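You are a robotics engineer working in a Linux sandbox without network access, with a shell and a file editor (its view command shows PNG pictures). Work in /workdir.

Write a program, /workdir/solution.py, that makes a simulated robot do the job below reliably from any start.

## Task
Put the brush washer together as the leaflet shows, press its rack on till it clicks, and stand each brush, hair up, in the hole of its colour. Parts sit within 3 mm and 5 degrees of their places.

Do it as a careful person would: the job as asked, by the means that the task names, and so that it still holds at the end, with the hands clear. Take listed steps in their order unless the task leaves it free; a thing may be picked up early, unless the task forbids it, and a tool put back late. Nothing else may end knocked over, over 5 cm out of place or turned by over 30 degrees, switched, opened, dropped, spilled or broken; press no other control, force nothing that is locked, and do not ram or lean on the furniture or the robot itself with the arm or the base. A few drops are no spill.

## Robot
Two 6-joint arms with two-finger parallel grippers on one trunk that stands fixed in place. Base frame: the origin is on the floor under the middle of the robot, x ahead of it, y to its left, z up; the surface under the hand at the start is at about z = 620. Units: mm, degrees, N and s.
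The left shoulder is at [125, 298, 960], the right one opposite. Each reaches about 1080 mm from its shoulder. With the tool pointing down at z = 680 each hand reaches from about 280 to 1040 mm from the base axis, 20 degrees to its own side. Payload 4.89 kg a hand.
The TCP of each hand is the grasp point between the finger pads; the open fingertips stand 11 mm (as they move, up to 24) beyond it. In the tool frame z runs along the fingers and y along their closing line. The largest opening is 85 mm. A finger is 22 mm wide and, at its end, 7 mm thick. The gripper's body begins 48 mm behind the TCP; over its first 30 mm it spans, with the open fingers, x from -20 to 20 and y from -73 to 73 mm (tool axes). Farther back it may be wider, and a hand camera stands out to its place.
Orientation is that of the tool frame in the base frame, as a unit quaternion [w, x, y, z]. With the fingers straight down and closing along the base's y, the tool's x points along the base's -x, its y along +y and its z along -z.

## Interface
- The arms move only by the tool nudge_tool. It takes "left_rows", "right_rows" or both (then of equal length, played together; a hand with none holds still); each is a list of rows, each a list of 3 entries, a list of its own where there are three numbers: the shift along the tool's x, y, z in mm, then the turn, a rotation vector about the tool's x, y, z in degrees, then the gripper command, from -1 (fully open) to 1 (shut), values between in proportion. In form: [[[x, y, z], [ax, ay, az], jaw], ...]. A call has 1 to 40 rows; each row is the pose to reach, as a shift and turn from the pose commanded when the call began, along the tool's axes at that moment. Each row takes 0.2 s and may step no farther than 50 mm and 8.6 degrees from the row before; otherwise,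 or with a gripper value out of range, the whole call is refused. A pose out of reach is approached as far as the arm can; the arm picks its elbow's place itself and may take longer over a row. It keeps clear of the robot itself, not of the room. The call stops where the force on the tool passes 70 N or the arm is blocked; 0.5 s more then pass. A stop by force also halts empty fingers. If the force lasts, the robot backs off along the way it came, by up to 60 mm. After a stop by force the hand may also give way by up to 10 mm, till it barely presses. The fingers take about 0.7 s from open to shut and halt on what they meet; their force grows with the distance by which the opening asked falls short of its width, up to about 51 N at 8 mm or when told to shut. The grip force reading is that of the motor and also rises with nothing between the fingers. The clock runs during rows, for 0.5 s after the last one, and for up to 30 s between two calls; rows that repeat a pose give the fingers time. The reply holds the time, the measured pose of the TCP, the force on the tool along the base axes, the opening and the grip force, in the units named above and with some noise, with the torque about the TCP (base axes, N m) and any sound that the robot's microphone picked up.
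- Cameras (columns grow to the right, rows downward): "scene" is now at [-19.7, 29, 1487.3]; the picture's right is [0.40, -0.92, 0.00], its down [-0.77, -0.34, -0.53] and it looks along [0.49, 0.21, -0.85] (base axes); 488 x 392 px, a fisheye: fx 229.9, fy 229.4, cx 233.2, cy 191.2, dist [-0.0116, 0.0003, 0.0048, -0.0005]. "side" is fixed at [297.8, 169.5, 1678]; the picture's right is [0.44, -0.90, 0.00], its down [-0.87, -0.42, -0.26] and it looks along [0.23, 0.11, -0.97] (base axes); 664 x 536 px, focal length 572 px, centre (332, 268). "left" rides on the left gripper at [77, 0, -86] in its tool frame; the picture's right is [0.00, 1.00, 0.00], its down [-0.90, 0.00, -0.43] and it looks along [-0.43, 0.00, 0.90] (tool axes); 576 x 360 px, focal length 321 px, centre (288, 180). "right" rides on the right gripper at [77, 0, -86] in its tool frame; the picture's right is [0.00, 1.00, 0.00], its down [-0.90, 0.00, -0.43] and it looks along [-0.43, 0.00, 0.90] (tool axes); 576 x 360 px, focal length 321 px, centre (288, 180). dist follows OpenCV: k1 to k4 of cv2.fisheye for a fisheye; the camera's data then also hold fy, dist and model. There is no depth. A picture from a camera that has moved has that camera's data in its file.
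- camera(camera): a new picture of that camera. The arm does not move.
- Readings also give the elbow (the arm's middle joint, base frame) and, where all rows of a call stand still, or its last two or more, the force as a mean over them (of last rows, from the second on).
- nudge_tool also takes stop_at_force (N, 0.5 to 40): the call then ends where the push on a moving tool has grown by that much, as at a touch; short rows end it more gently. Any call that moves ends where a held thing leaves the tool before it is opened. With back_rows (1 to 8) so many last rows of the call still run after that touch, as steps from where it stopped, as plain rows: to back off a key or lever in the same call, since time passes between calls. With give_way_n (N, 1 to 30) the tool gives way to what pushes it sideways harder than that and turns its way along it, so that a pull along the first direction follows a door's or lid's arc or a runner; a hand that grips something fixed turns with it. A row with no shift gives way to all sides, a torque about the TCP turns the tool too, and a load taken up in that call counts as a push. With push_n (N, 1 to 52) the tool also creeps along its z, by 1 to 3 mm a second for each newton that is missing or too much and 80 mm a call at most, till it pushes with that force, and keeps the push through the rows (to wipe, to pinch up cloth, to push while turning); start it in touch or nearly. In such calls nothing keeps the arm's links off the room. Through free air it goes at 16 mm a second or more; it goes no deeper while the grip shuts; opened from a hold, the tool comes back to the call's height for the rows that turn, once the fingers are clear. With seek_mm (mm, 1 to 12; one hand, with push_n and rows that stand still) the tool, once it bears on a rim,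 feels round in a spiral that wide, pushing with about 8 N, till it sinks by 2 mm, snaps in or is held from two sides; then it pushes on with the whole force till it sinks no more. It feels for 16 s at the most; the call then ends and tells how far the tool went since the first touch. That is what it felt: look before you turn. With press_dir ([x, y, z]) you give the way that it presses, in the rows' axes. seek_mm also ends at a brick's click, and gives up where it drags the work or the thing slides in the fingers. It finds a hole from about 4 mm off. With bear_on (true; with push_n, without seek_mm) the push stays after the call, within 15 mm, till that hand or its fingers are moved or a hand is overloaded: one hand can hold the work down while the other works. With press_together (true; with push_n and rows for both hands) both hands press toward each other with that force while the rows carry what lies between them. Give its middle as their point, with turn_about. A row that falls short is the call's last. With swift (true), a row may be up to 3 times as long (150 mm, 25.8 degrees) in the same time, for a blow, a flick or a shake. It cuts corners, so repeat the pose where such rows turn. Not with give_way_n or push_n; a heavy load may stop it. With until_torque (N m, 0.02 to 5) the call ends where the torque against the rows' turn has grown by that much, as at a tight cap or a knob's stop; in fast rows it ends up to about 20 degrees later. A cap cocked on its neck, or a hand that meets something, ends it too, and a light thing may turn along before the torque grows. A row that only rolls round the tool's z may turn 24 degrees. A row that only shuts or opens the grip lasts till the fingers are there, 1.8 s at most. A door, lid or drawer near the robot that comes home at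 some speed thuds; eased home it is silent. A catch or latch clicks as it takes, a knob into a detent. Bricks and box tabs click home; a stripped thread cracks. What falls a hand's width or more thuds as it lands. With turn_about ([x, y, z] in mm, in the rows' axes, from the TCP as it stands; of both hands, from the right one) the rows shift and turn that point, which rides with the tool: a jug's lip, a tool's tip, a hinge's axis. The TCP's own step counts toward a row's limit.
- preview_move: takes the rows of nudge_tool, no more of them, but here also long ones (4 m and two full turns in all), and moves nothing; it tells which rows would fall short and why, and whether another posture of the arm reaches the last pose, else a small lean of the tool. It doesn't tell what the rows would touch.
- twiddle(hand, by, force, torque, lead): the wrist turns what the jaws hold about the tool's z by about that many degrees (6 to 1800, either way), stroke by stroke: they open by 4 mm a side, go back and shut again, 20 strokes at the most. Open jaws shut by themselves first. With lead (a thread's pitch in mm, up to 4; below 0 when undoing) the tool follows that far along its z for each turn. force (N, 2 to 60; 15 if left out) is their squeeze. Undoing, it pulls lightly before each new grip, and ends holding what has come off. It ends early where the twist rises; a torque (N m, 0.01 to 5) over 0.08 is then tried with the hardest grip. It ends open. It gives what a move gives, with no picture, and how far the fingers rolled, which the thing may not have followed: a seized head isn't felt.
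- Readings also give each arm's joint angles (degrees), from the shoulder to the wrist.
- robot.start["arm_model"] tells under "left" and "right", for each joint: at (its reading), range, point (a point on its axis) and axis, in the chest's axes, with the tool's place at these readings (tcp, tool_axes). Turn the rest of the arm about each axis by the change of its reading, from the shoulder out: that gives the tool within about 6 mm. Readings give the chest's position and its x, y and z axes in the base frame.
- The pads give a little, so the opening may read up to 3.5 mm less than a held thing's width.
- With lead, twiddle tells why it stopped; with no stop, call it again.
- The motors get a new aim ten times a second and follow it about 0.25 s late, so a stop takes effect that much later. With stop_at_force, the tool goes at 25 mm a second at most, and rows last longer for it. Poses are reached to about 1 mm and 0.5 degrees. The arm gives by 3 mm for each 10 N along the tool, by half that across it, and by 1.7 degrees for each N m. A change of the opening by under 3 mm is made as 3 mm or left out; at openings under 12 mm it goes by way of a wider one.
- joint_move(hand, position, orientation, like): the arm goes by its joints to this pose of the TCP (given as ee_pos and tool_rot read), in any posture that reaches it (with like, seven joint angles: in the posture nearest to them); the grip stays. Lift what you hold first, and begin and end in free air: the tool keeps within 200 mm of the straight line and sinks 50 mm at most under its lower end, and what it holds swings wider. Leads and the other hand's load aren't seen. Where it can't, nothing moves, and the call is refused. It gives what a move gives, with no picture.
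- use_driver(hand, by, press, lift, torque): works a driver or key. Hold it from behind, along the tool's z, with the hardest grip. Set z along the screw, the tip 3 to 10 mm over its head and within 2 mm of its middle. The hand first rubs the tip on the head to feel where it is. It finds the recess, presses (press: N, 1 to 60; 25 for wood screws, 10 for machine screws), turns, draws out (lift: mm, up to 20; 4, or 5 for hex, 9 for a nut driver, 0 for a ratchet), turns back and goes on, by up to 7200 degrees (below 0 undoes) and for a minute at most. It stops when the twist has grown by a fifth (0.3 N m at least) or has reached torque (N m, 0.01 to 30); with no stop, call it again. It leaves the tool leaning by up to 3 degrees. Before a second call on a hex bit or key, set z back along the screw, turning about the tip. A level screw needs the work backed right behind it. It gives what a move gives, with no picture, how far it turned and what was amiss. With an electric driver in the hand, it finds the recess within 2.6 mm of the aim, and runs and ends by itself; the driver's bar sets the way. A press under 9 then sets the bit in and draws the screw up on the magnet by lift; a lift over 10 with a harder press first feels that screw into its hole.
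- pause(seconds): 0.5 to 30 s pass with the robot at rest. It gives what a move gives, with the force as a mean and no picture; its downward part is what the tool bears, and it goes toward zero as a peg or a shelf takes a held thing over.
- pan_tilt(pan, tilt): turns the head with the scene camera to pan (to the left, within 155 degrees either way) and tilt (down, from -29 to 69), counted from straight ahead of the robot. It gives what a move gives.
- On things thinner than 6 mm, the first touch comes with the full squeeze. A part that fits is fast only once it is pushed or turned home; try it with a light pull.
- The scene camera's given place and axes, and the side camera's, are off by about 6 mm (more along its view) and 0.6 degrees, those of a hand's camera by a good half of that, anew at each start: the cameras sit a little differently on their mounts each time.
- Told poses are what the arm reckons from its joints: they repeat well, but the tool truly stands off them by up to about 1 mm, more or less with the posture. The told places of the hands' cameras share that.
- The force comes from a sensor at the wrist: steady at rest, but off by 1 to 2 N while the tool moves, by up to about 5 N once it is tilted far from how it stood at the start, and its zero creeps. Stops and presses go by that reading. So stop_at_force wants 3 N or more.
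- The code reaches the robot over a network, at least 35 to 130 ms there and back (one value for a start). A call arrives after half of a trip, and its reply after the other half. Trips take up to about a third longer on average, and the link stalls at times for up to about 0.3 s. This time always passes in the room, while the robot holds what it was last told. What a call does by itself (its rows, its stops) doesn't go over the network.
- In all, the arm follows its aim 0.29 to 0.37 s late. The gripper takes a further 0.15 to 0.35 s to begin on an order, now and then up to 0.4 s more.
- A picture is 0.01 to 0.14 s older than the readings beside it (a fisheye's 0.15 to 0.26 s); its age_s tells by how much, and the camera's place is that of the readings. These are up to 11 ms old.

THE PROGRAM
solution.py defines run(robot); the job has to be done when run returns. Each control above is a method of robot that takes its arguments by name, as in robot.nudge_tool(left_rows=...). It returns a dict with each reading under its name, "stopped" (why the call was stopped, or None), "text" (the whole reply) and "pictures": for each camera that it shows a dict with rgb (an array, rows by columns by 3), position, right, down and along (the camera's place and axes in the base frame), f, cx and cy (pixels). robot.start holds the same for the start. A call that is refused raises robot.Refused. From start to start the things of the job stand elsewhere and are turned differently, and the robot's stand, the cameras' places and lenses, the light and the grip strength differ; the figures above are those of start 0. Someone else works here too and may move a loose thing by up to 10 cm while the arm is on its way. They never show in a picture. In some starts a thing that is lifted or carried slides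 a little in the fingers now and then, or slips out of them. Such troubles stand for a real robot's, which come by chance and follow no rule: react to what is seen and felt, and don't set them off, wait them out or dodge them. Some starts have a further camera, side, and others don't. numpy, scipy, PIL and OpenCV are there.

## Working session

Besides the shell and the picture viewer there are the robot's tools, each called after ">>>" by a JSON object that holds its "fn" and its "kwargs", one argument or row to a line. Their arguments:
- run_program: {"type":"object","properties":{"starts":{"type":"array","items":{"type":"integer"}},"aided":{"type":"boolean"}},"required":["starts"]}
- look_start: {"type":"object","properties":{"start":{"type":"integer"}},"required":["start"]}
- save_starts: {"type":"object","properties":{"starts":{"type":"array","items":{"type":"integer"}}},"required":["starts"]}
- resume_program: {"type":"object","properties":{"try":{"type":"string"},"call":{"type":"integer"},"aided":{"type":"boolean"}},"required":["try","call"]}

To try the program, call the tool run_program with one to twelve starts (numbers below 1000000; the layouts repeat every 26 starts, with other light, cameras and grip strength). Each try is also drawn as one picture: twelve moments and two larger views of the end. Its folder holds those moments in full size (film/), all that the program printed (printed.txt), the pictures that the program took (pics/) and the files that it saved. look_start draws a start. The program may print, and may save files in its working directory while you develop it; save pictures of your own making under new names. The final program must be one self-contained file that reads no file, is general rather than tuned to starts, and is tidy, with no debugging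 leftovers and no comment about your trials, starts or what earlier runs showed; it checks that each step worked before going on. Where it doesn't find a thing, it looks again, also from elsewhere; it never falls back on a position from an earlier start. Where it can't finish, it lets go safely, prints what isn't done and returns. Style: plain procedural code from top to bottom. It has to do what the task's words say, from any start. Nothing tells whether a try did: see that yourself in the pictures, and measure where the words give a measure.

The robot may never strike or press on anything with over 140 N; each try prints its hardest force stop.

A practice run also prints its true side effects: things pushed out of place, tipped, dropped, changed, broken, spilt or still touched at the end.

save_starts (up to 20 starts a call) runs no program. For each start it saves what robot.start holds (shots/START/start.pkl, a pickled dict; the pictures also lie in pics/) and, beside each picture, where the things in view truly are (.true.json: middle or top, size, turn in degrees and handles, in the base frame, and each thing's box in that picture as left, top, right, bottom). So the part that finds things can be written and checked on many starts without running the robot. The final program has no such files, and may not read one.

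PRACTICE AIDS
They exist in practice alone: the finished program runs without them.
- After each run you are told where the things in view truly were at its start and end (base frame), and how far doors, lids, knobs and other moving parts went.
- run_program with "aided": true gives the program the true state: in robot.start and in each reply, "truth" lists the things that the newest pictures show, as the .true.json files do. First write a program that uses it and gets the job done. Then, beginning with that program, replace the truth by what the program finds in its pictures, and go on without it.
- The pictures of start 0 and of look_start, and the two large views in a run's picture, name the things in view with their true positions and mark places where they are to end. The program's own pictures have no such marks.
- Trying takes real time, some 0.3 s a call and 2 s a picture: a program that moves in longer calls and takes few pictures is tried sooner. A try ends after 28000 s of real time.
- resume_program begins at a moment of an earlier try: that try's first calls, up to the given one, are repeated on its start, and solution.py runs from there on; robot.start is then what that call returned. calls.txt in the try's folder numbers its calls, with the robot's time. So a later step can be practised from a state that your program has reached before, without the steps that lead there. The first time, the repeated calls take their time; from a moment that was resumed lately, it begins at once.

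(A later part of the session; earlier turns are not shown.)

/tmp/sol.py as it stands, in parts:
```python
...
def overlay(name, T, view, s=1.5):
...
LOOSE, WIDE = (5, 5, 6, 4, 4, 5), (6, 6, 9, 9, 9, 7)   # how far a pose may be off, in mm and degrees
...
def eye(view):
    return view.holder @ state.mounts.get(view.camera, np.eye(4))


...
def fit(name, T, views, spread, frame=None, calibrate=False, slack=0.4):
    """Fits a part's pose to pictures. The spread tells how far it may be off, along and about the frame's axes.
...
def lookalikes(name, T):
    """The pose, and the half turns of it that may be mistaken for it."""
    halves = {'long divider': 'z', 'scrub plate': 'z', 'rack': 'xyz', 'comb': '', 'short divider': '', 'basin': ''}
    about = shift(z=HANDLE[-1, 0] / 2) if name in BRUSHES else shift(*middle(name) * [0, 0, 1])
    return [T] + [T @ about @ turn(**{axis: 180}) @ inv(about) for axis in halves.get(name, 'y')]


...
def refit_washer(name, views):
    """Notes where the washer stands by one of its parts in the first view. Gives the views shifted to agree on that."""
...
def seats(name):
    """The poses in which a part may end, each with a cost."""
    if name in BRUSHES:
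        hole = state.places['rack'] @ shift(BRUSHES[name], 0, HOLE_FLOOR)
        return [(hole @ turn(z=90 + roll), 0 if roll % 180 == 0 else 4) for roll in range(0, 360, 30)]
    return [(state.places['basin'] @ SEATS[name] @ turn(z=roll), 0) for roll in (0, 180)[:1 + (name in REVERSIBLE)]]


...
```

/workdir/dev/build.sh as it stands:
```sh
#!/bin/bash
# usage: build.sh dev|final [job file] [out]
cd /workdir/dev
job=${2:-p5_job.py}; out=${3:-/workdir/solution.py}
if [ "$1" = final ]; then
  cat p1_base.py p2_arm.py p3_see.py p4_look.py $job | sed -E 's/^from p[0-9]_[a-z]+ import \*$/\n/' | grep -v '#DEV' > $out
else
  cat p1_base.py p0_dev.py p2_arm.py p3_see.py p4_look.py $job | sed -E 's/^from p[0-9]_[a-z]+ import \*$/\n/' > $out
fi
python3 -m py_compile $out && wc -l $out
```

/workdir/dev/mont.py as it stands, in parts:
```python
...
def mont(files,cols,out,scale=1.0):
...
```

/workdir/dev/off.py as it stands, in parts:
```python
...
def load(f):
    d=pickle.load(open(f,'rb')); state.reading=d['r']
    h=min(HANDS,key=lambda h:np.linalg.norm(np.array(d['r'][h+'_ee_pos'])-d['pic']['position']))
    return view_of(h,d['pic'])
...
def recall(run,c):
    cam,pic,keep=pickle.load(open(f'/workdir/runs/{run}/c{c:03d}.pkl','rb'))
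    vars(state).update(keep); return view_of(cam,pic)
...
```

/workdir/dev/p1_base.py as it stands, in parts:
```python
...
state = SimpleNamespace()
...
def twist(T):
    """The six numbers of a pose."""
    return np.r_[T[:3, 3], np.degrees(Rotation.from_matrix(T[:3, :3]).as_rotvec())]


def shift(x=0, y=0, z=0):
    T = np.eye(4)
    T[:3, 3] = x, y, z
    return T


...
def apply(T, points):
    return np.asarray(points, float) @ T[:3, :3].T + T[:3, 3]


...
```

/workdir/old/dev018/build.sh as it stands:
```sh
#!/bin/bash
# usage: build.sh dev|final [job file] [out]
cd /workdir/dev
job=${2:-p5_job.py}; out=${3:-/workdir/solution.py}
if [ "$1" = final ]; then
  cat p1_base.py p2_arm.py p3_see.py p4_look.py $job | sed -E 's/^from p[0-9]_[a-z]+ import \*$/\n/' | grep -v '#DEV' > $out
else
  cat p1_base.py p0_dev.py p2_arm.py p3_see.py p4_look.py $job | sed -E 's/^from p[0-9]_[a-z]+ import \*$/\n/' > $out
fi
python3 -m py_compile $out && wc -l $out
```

```bash
cd /workdir && cat > dev/x4.py <<'E'
import sys; sys.path.insert(0,'/workdir/dev')
from off import *
np.set_printoptions(precision=1)
run='021_start106'; name='green brush'
a=recall(run,600); b=recall(run,601); S=seats(name)[0][0]
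r=fit(name,S,refit_washer('rack',[a,b]),(2,2,4,2,2,2)); print(r.share,r.weight,twist(inv(S)@r.pose))
V=[recall(run,c) for c in (606,610,615)]; state.places.pop(name,None)
ims=[]
for k in (1,2,3):
  for T in lookalikes(name,S@shift(5,1,-5)):
    r=fit(name,T,V[:k],LOOSE); print(k,'%.2f %.0f merit %.1f'%(r.share,r.weight,r.merit),twist(inv(S)@r.pose))
for v in V: print(apply(inv(S),eye(v)[:3,3])); ims.append(overlay(name,S,v,1))
mont(ims,3,'/tmp/m.png',.9)
E
timeout 500 python3 dev/x4.py
```

```text
0.8769193966509956 19.43554790291562 [ 1.2 -0.3 -3.3 -0.2 -1.7  0. ]
1 0.66 9 merit 1.5 [ 5.4  0.3 -4.6 -0.3  0.1 -0. ]
1 0.48 11 merit -0.2 [   8.2   -1.4  138.4    0.  -178.8   -2.5]
2 0.83 22 merit 7.3 [ 1.3 -0.2 -7.9 -0.1 -4.2 -0. ]
2 0.71 22 merit 4.6 [ -6.   -0.7 128.2  -0.  178.8   1.4]
3 0.83 32 merit 10.4 [ 0.1  1.  -7.9  0.4 -3.8 -0.8]
3 0.62 36 merit 4.3 [ -5.6  -0.7 134.9  -0.  179.6   2.3]
[-119.5   -0.1  300. ]
[  57.4 -105.7  244.3]
[ 35.   56.  263.9]
```

View /tmp/m.png

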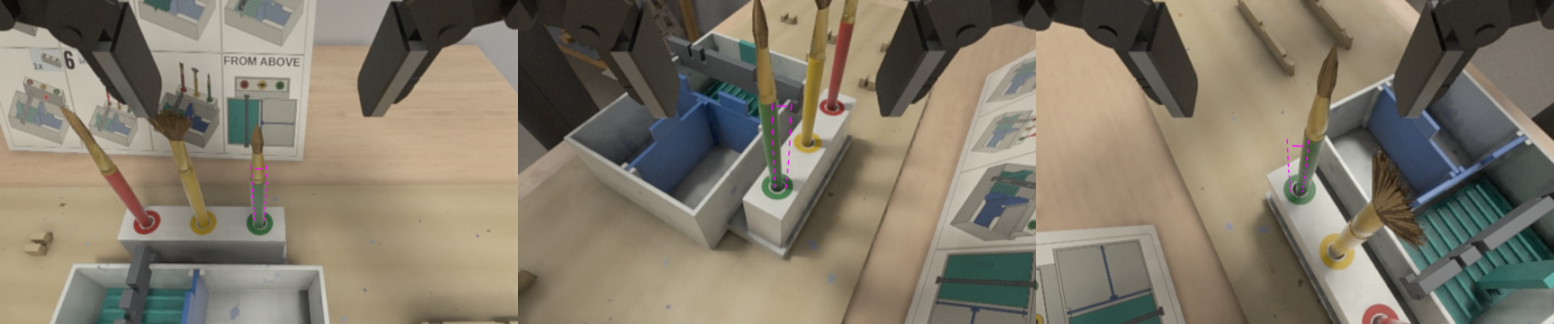

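```bash
cd /workdir && ls runs/021_start129 | grep -v "^[cf][0-9]" ; ls runs/021_start129/film; python3 -c "
import cv2; print(cv2.imread('runs/021_start129/film.png').shape)"; python3 -c "
import json
d=json.load(open('shots/0/pics/000_scene.true.json')); print({k:v for k,v in d.items() if k!='things'})
for t in d['things']:
    if 'brush' in t['name']: print(t)"
```

```text
calls.txt
film
film.png
log.txt
pics
printed.txt
solution.py
00_0s.png
01_49s.png
02_82s.png
03_134s.png
04_193s.png
05_285s.png
06_359s.png
07_517s.png
08_727s.png
09_961s.png
10_1069s.png
11_1218s.png
(1000, 1280, 3)
{'time_s': 0.0}
{'name': 'flat wash brush', 'centre': [605.0, -71.0, 649.0], 'size': [14.0, 11.0, 195.0], 'yaw': -90.0, 'tilt': 90, 'foot_top_z': [642.0, 656.0], 'box': [304, 171, 315, 205]}
{'name': 'stippling brush', 'centre': [605.0, -9.0, 649.0], 'size': [31.0, 11.0, 195.0], 'yaw': -90.0, 'tilt': 90, 'foot_top_z': [640.0, 657.0], 'box': [291, 168, 304, 201]}
{'name': 'pointed brush', 'centre': [605.0, -131.0, 649.0], 'size': [11.0, 11.0, 195.0], 'yaw': -90.0, 'tilt': 90, 'foot_top_z': [642.0, 655.0], 'box': [317, 176, 326, 210]}
{'name': 'brush rack', 'centre': [808.0, -92.0, 646.0], 'size': [150.0, 34.0, 62.0], 'yaw': 12.0, 'tilt': 91, 'foot_top_z': [620.0, 671.0], 'box': [314, 146, 329, 173]}
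{'name': 'brush basin', 'centre': [638.0, 200.0, 664.0], 'size': [210.0, 210.0, 70.0], 'yaw': -90.0, 'tilt': 0, 'foot_top_z': [629.0, 699.0], 'box': [227, 144, 282, 190]}
```

View /workdir/runs/021_start129/film.png

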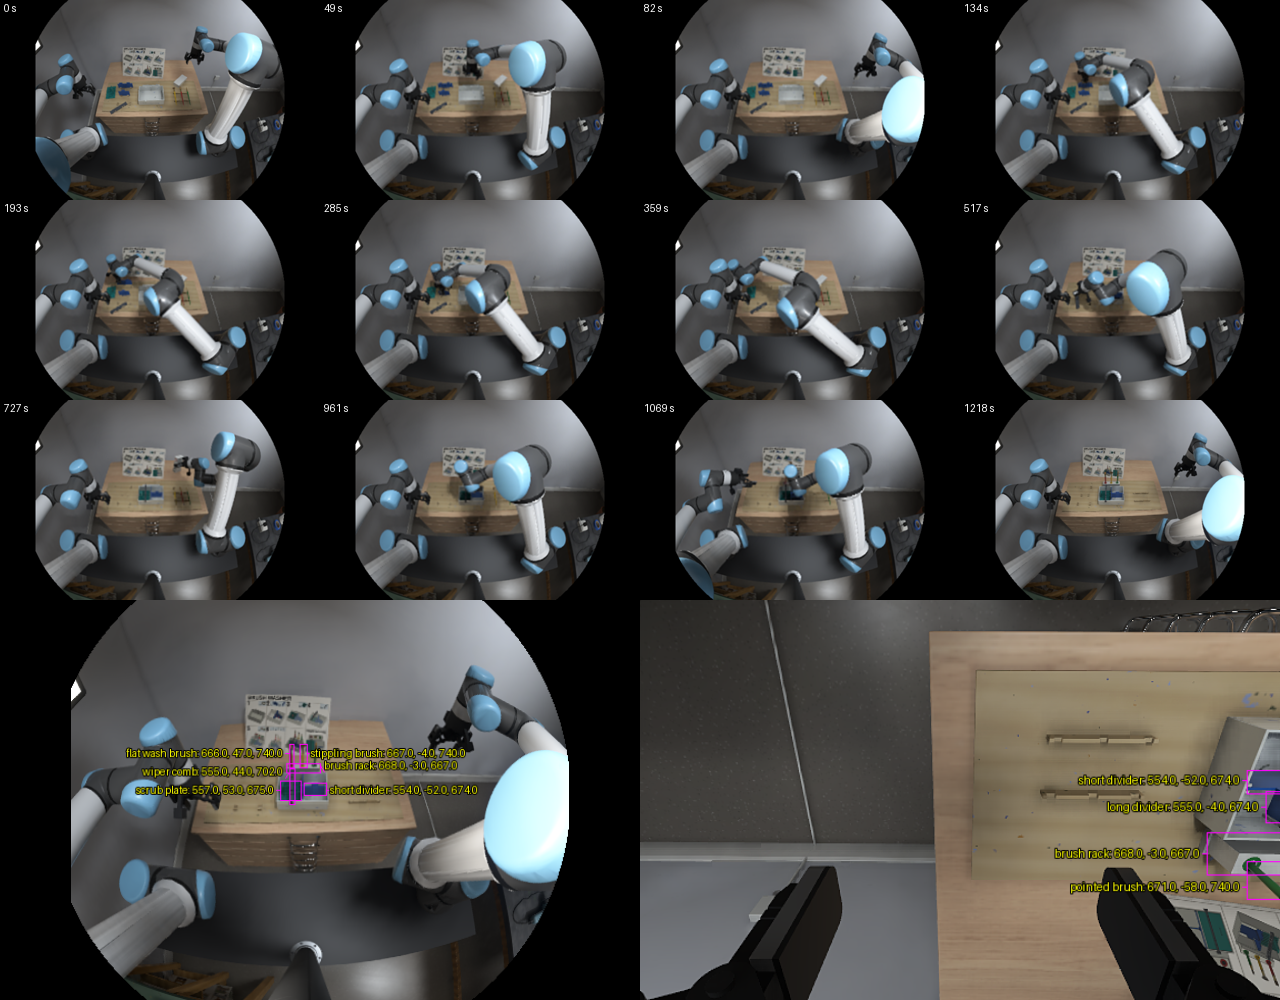

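```bash
cd /workdir; cat dev/build.sh; wc -l dev/p*.py; cat dev/p1_base.py dev/p0_dev.py
```

```text
#!/bin/bash
# usage: build.sh dev|final [job file] [out]
cd /workdir/dev
job=${2:-p5_job.py}; out=${3:-/workdir/solution.py}
if [ "$1" = final ]; then
  cat p1_base.py p2_arm.py p3_see.py p4_look.py $job | sed -E 's/^from p[0-9]_[a-z]+ import \*$/\n/' | grep -v '#DEV' > $out
else
  cat p1_base.py p0_dev.py p2_arm.py p3_see.py p4_look.py $job | sed -E 's/^from p[0-9]_[a-z]+ import \*$/\n/' > $out
fi
python3 -m py_compile $out && wc -l $out
   45 dev/p0_dev.py
  231 dev/p1_base.py
  344 dev/p2_arm.py
  396 dev/p3_see.py
  228 dev/p4_look.py
  527 dev/p5_job.py
 1771 total
"""Assembles the brush washer and stands the brushes in its rack.

Poses are 4 x 4 matrices in mm. The frames of the board and of the basin have their origin on the board under the
basin's middle, x toward the rack's socket, y to the left and z up. A part's frame has its origin in the middle of its
underside, x along its length, y through its thickness and z up as it is to stand.
"""
import heapq
import itertools
import re
from functools import lru_cache
from types import SimpleNamespace

import cv2
import numpy as np
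from numpy.linalg import inv
from scipy.spatial.transform import Rotation

HANDS = ('left', 'right')
state = SimpleNamespace()


class Trouble(Exception):
    """A step did not work."""


# ---------------------------------------------------------------- poses

def pose(d):
    """A pose from six numbers: a shift and a rotation vector in degrees."""
    T = np.eye(4)
    T[:3, :3] = cv2.Rodrigues(np.radians(np.asarray(d[3:], float)))[0]
    T[:3, 3] = d[:3]
    return T


def twist(T):
    """The six numbers of a pose."""
    return np.r_[T[:3, 3], np.degrees(Rotation.from_matrix(T[:3, :3]).as_rotvec())]


def shift(x=0, y=0, z=0):
    T = np.eye(4)
    T[:3, 3] = x, y, z
    return T


def turn(x=0, y=0, z=0):
    return pose((0, 0, 0, x, y, z))


def apply(T, points):
    return np.asarray(points, float) @ T[:3, :3].T + T[:3, 3]


def apart(A, B):
    """The distance and the angle between two poses."""
    d = twist(inv(A) @ B)
    return np.linalg.norm(d[:3]), np.linalg.norm(d[3:])


def unit(v):
    return v / np.maximum(np.linalg.norm(v, axis=-1, keepdims=True), 1e-9)


def level(T):
    """The upright pose with the same place and heading."""
    return shift(*T[:3, 3]) @ turn(z=np.degrees(np.arctan2(T[1, 0], T[0, 0])))


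def unrolled(T):
    """The pose rolled about its z so that its y is level."""
    return T @ turn(z=np.degrees(np.arctan2(-T[2, 1], -T[2, 0])))


def other(hand):
    return HANDS[1 - HANDS.index(hand)]


# ---------------------------------------------------------------- shapes

def box(x0, x1, y0, y1, z0, z1):
    return np.sort(np.array([[x0, y0, z0], [x1, y1, z1]], float), axis=0)


def lattice(boxes, count=2):
    """Points spread evenly through each box: its corners, unless more are asked for."""
    shares = np.array(list(itertools.product(np.linspace(0, 1, count), repeat=3)))
    return boxes[:, :1] + shares * (boxes[:, 1:] - boxes[:, :1])


def basin_boxes():
    back, front, rim, floor, wall = 45.3, -104.5, 70, 5.2, 3.55
    middle = (back + front) / 2
    boxes = [box(front, back, -105, 105, 0, floor), box(back, 105.6, -80, 80, 0, 6.8),
             box(back, 65.9, -80, 80, 6.8, 13.8), box(101.5, 105.6, -80, 80, 6.8, 13.8)]
    for s in (-1, 1):
        boxes += [box(front + wall, back - wall, s * 105, s * (105 - wall), floor, rim),
                  box(65.9, 101.5, s * 76, s * 80, 6.8, 13.8),
                  box(middle + s * 2.6, middle + s * 6.4, wall - 105, wall - 100, floor, rim)]
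    for x, s in ((front, 1), (back, -1)):
        inner = x + s * wall
        boxes += [box(x, inner, -105, 40.2, floor, rim), box(x, inner, 49.8, 105, floor, rim),
                  box(x, inner, 40.2, 49.8, floor, 59)]
        boxes += [box(inner, inner + s * 5, t * 2.6, t * 6.4, floor, rim) for t in (-1, 1)]
    return boxes


def long_divider_boxes():
    boxes = [box(-70.3, 70.3, -1.9, 1.9, 0, 64.8)]
    for s in (-1, 1):
        boxes += [box(s * 20.2, s * 49.8, -1.9, 1.9, 64.8, 81), box(s * 2.6, s * 6.3, -1.9, -6.9, 0, 64.8)]
    return boxes


def comb_boxes():
    boxes = [box(-82.9, 82.9, -3.85, 3.85, 0, 16), box(-30, 30, -3.85, 3.85, 16, 30)]
    for s in (-1, 1):
        boxes += [box(s * 37.7, s * 49.9, -3.85, 3.85, 16, 30), box(s * 54.1, s * 82.9, -3.85, 3.85, 16, 30)]
        boxes += [box(s * 76.2, s * 82.9, t * 3.85, t * 7.8, 0, 7.4) for t in (-1, 1)]
    return boxes


def board_boxes():
    """The board, the table under it, the rails of the brushes and the blocks that hold parts upright."""
    boxes = [box(-165, 165, -440, 440, -9, 0), box(-210, 510, -500, 500, -629, -9)]
    boxes += [box(x - 3, x + 3, -342, -196, 0, 21) for x in (-79, 3)]
    for x, span in ((80, 50), (-5, 30), (-108, 55)):
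        boxes += [box(x - 12, x + 12, y - 8, y + 8, 0, 15) for y in (240 - span, 240 + span)]
    return boxes


RINGS = {'red': -52.0, 'yellow': 0.0, 'green': 52.0}
BRUSHES = {colour + ' brush': x for colour, x in RINGS.items()}
RACK_TOP, HOLE_FLOOR = 62, 8
HANDLE = np.array([[0, 2.9], [49, 4.2], [99, 5.3], [141, 5.3]])   # place along it, radius
SHAPES = {name: np.array(boxes) for name, boxes in {
    'basin': basin_boxes(),
    'long divider': long_divider_boxes(),
    'short divider': [box(-48.6, 48.6, -1.9, 1.9, 0, 64.8), box(-14.8, 14.8, -1.9, 1.9, 64.8, 81)],
    'scrub plate': [box(-69.7, 69.7, -45.8, 45.8, 0, 3.9), box(-13.9, 13.9, 23.6, 29.2, 3.9, 82)],
    'comb': comb_boxes(),
    'rack': [box(-75, 75, -16.85, 16.85, 0, RACK_TOP)],
    **{name: [box(-4, 4, -4, 4, 0, 40), box(-5.4, 5.4, -5.4, 5.4, 40, 143), box(-4, 4, -4, 4, 143, 195)]
       for name in BRUSHES},
}.items()}
COLOURS = {'basin': 'grey', 'long divider': 'blue', 'short divider': 'blue', 'scrub plate': 'teal', 'comb': 'grey',
           'rack': 'grey', **{name: name.split()[0] for name in BRUSHES}}
SEATS = {'long divider': shift(-29.6, 0, 5), 'short divider': shift(-29.6, -51.6, 5) @ turn(z=90),
         'scrub plate': shift(-29.6, 53.9, 5), 'comb': shift(-29.6, 45, 59), 'rack': shift(83.7, 0, 6.8) @ turn(z=-90)}
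UPRIGHT, ON_END, FLAT = [np.eye(4)], [turn(y=90), turn(y=-90)], [turn(x=90), turn(x=-90)]
RESTS = {'basin': UPRIGHT, 'long divider': UPRIGHT + FLAT, 'short divider': UPRIGHT + FLAT[:1],
         'scrub plate': UPRIGHT + [turn(x=-102), turn(x=132)], 'comb': UPRIGHT + [turn(x=100)] + ON_END[:1],
         'rack': UPRIGHT + FLAT[:1] + ON_END[:1], **dict.fromkeys(BRUSHES, ON_END[:1])}   # how a part can rest
STEPS = list(SEATS) + list(BRUSHES)
REVERSIBLE = ('short divider', 'comb')

BOARD = np.array(board_boxes())
TABLE_TOP, BOARD_THICKNESS, RAIL_HEIGHT = 620, 9, 15
ROOM = np.array([box(520, 700, -1500, 1100, -629, 2000), box(-1500, 700, 890, 1100, -629, 2000),
                 box(-1500, -400, -1500, -780, -629, 230)])   # two walls and a workbench
LAMP, LAMP_PLACE = np.array([box(-175, 175, -7, 97, -122, 122)]), shift(-476, 376, 870) @ turn(z=-8) @ turn(x=4)
TRUNK = np.array([box(-120, 170, -555, 555, -230, -160), box(-125, -35, -45, 45, -160, 450),
                  box(-140, 40, -90, 90, 450, 640)])
LEAFLET_WIDTH, LEAFLET_DEPTH, LEAFLET_HEIGHT = 420, 193, 265


def middle(name):
    return (SHAPES[name].min((0, 1)) + SHAPES[name].max((0, 1))) / 2


def centre(name, T):
    return apply(T, middle(name))


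def circle(place, radius, count=10):
    """A level circle as short straight pieces."""
    a = np.linspace(0, 2 * np.pi, count + 1)
    rim = place + radius / np.cos(np.pi / count) ** 0.8 * np.c_[np.cos(a), np.sin(a), 0 * a]
    return np.stack([rim[:-1], rim[1:]], 1)


@lru_cache(None)
def creases(name):
    """The edges of a part, as short pieces given by their two ends."""
    boxes, found, axes = SHAPES[name], {}, np.eye(3)
    quadrants = 0.02 * np.array(list(itertools.product((-1, 1), repeat=2)))
    longest = 16 if name == 'basin' else 10
    for b, a in itertools.product(boxes, range(3)):
        u, v = (a + 1) % 3, (a + 2) % 3
        cuts = np.unique(np.clip(boxes[:, :, a], b[0, a], b[1, a]))
        for cu, cv in itertools.product(b[:, u], b[:, v]):
            foot = cu * axes[u] + cv * axes[v]
            stretches = foot + np.outer((cuts[1:] + cuts[:-1]) / 2, axes[a])
            probes = (stretches[:, None] + quadrants @ axes[[u, v]])[:, :, None]
            filled = ((probes > boxes[:, 0]) & (probes < boxes[:, 1])).all(-1).any(-1).sum(-1)
            for is_edge, run in itertools.groupby(range(len(stretches)), lambda i: filled[i] % 2):
                run = list(run)
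                low, high = cuts[run[0]], cuts[run[-1] + 1]
                ends = foot + np.outer(np.linspace(low, high, int(np.ceil((high - low) / longest)) + 1), axes[a])
                if is_edge:
                    found.update({tuple(np.round(p + q, 2)): (p, q) for p, q in zip(ends, ends[1:])})
    pieces = np.array(list(found.values()))
    if name == 'rack':
        pieces = np.concatenate([pieces] + [circle([x, 0, RACK_TOP + 0.05], 12.25) for x in RINGS.values()])
    return pieces


def edges(name, eye):
    """The edges that a part shows to a point in its frame. A brush shows its handle, whose butt counts three times."""
    if name not in BRUSHES:
        return creases(name)
    z = np.linspace(0, HANDLE[-1, 0], 15)
    axis, radius, near = np.outer(z, [0, 0, 1]), np.interp(z, *HANDLE.T)[:, None], unit(eye * [1, 1, 0])
    sides = np.stack([axis + s * radius * np.cross(near, [0, 0, 1]) for s in (-1, 1)], 1)
    butt, neck = sides[0] + 0.6 * radius[0] * near * np.sign(eye[2]), sides[-1] + 0.9 * radius[-1] * near
    return np.concatenate([np.stack([sides[:-1], sides[1:]], 2).reshape(-1, 2, 3), [butt, butt, butt, neck]])


@lru_cache(None)
def lumps(name):
    """The convex pieces of a part that have its colour, as points."""
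    if name not in BRUSHES:
        return lattice(SHAPES[name])
    rims = [circle([0, 0, z], radius)[:, 0] for z, radius in HANDLE]
    return np.array([np.r_[a, b] for a, b in zip(rims, rims[1:])])


def resting(name, attitude):
    """The pose of a part that is turned like this and rests with its middle over the origin."""
    T = attitude @ shift(*-middle(name))
    return shift(z=-apply(T, lattice(SHAPES[name]))[..., 2].min()) @ T
import time as _time
DEV = {'n': 0, 't0': _time.time(), 'pics': True, 'dir': '.'}
def log(*a):
    import numpy as np
    def f(x):
        if isinstance(x, np.ndarray): return np.array2string(np.round(x, 2), max_line_width=200, suppress_small=True)
        if isinstance(x, float): return '%.2f' % x
        return str(x)
    with open(DEV['dir'] + '/log.txt', 'a') as o:
        o.write('%6.1f c%d ' % (state.reading.get('clock', 0), DEV.get('calls', 0)) + ' '.join(map(f, a)) + '\n')
def remarks():
    keys = ('clock', 'left_', 'right_', 'chest', 'head', 'left joints allow', 'right joints allow')
    return ' | '.join(l for l in state.reading['text'].split('\n') if l.strip() and not l.startswith(keys))
def overlay(name, T, view, s=1.5):
    im = cv2.resize((255 * (np.clip(view.rgb[:, :, ::-1], 0, 255) / 255.) ** .7).astype(np.uint8), None, fx=s, fy=s, interpolation=cv2.INTER_CUBIC)
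    C = eye(view)
    pieces = apply(T, edges(name, apply(inv(T), C[:3, 3])))
    ok = in_sight(pieces.mean(1), C[:3, 3], screens(name), view.arms) & (apply(inv(C), pieces)[..., 2].min(1) > 20)
    if name not in BRUSHES: ok &= in_sight(pieces.mean(1), C[:3, 3], [(T, SHAPES[name])], slack=0)
    for p, q in project(view, pieces[ok]):
        p, q = p * .75 + q * .25, p * .25 + q * .75
        cv2.line(im, tuple((((p + .5) * s - .5) * 16).astype(int).tolist()), tuple((((q + .5) * s - .5) * 16).astype(int).tolist()), (255, 0, 255), 1, cv2.LINE_AA, 4)
    return cv2.rotate(im, cv2.ROTATE_180)
def show(name, T, views, share, weight, x):
    DEV['n'] += 1
    log('  fit', DEV['n'], name, len(views), 'share', float(share), 'w', round(weight), 'x', x[:6], 'at', twist(T), *(['mount', x[6:12]] if abs(x[6]) > .01 else []))
    if DEV['pics']:
        cv2.imwrite(DEV['dir'] + '/f%03d.jpg' % DEV['n'], np.concatenate([overlay(name, T, v) for v in views[-2:]], 1), [1, 85])
class counted:
    def __init__(self, robot): self.r = robot
    def __getattr__(self, k):
        v = getattr(self.r, k)
        if k in ('start', 'Refused'): return v
        def call(**kw):
            DEV['calls'] = DEV.get('calls', 0) + 1
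            out = v(**kw)
            if k == 'camera' and DEV['pics']:
                import pickle
                pic = out['pictures'][kw['camera']]
                keep = {a: b for a, b in vars(state).items() if a != 'robot'}
                keep['reading'] = {a: b for a, b in state.reading.items() if a != 'pictures'}
                pickle.dump((kw['camera'], pic, keep), open('c%03d.pkl' % DEV['calls'], 'wb'))
                log('snap', kw['camera'], 'cpu', _time.process_time())
            return out
        return call
```

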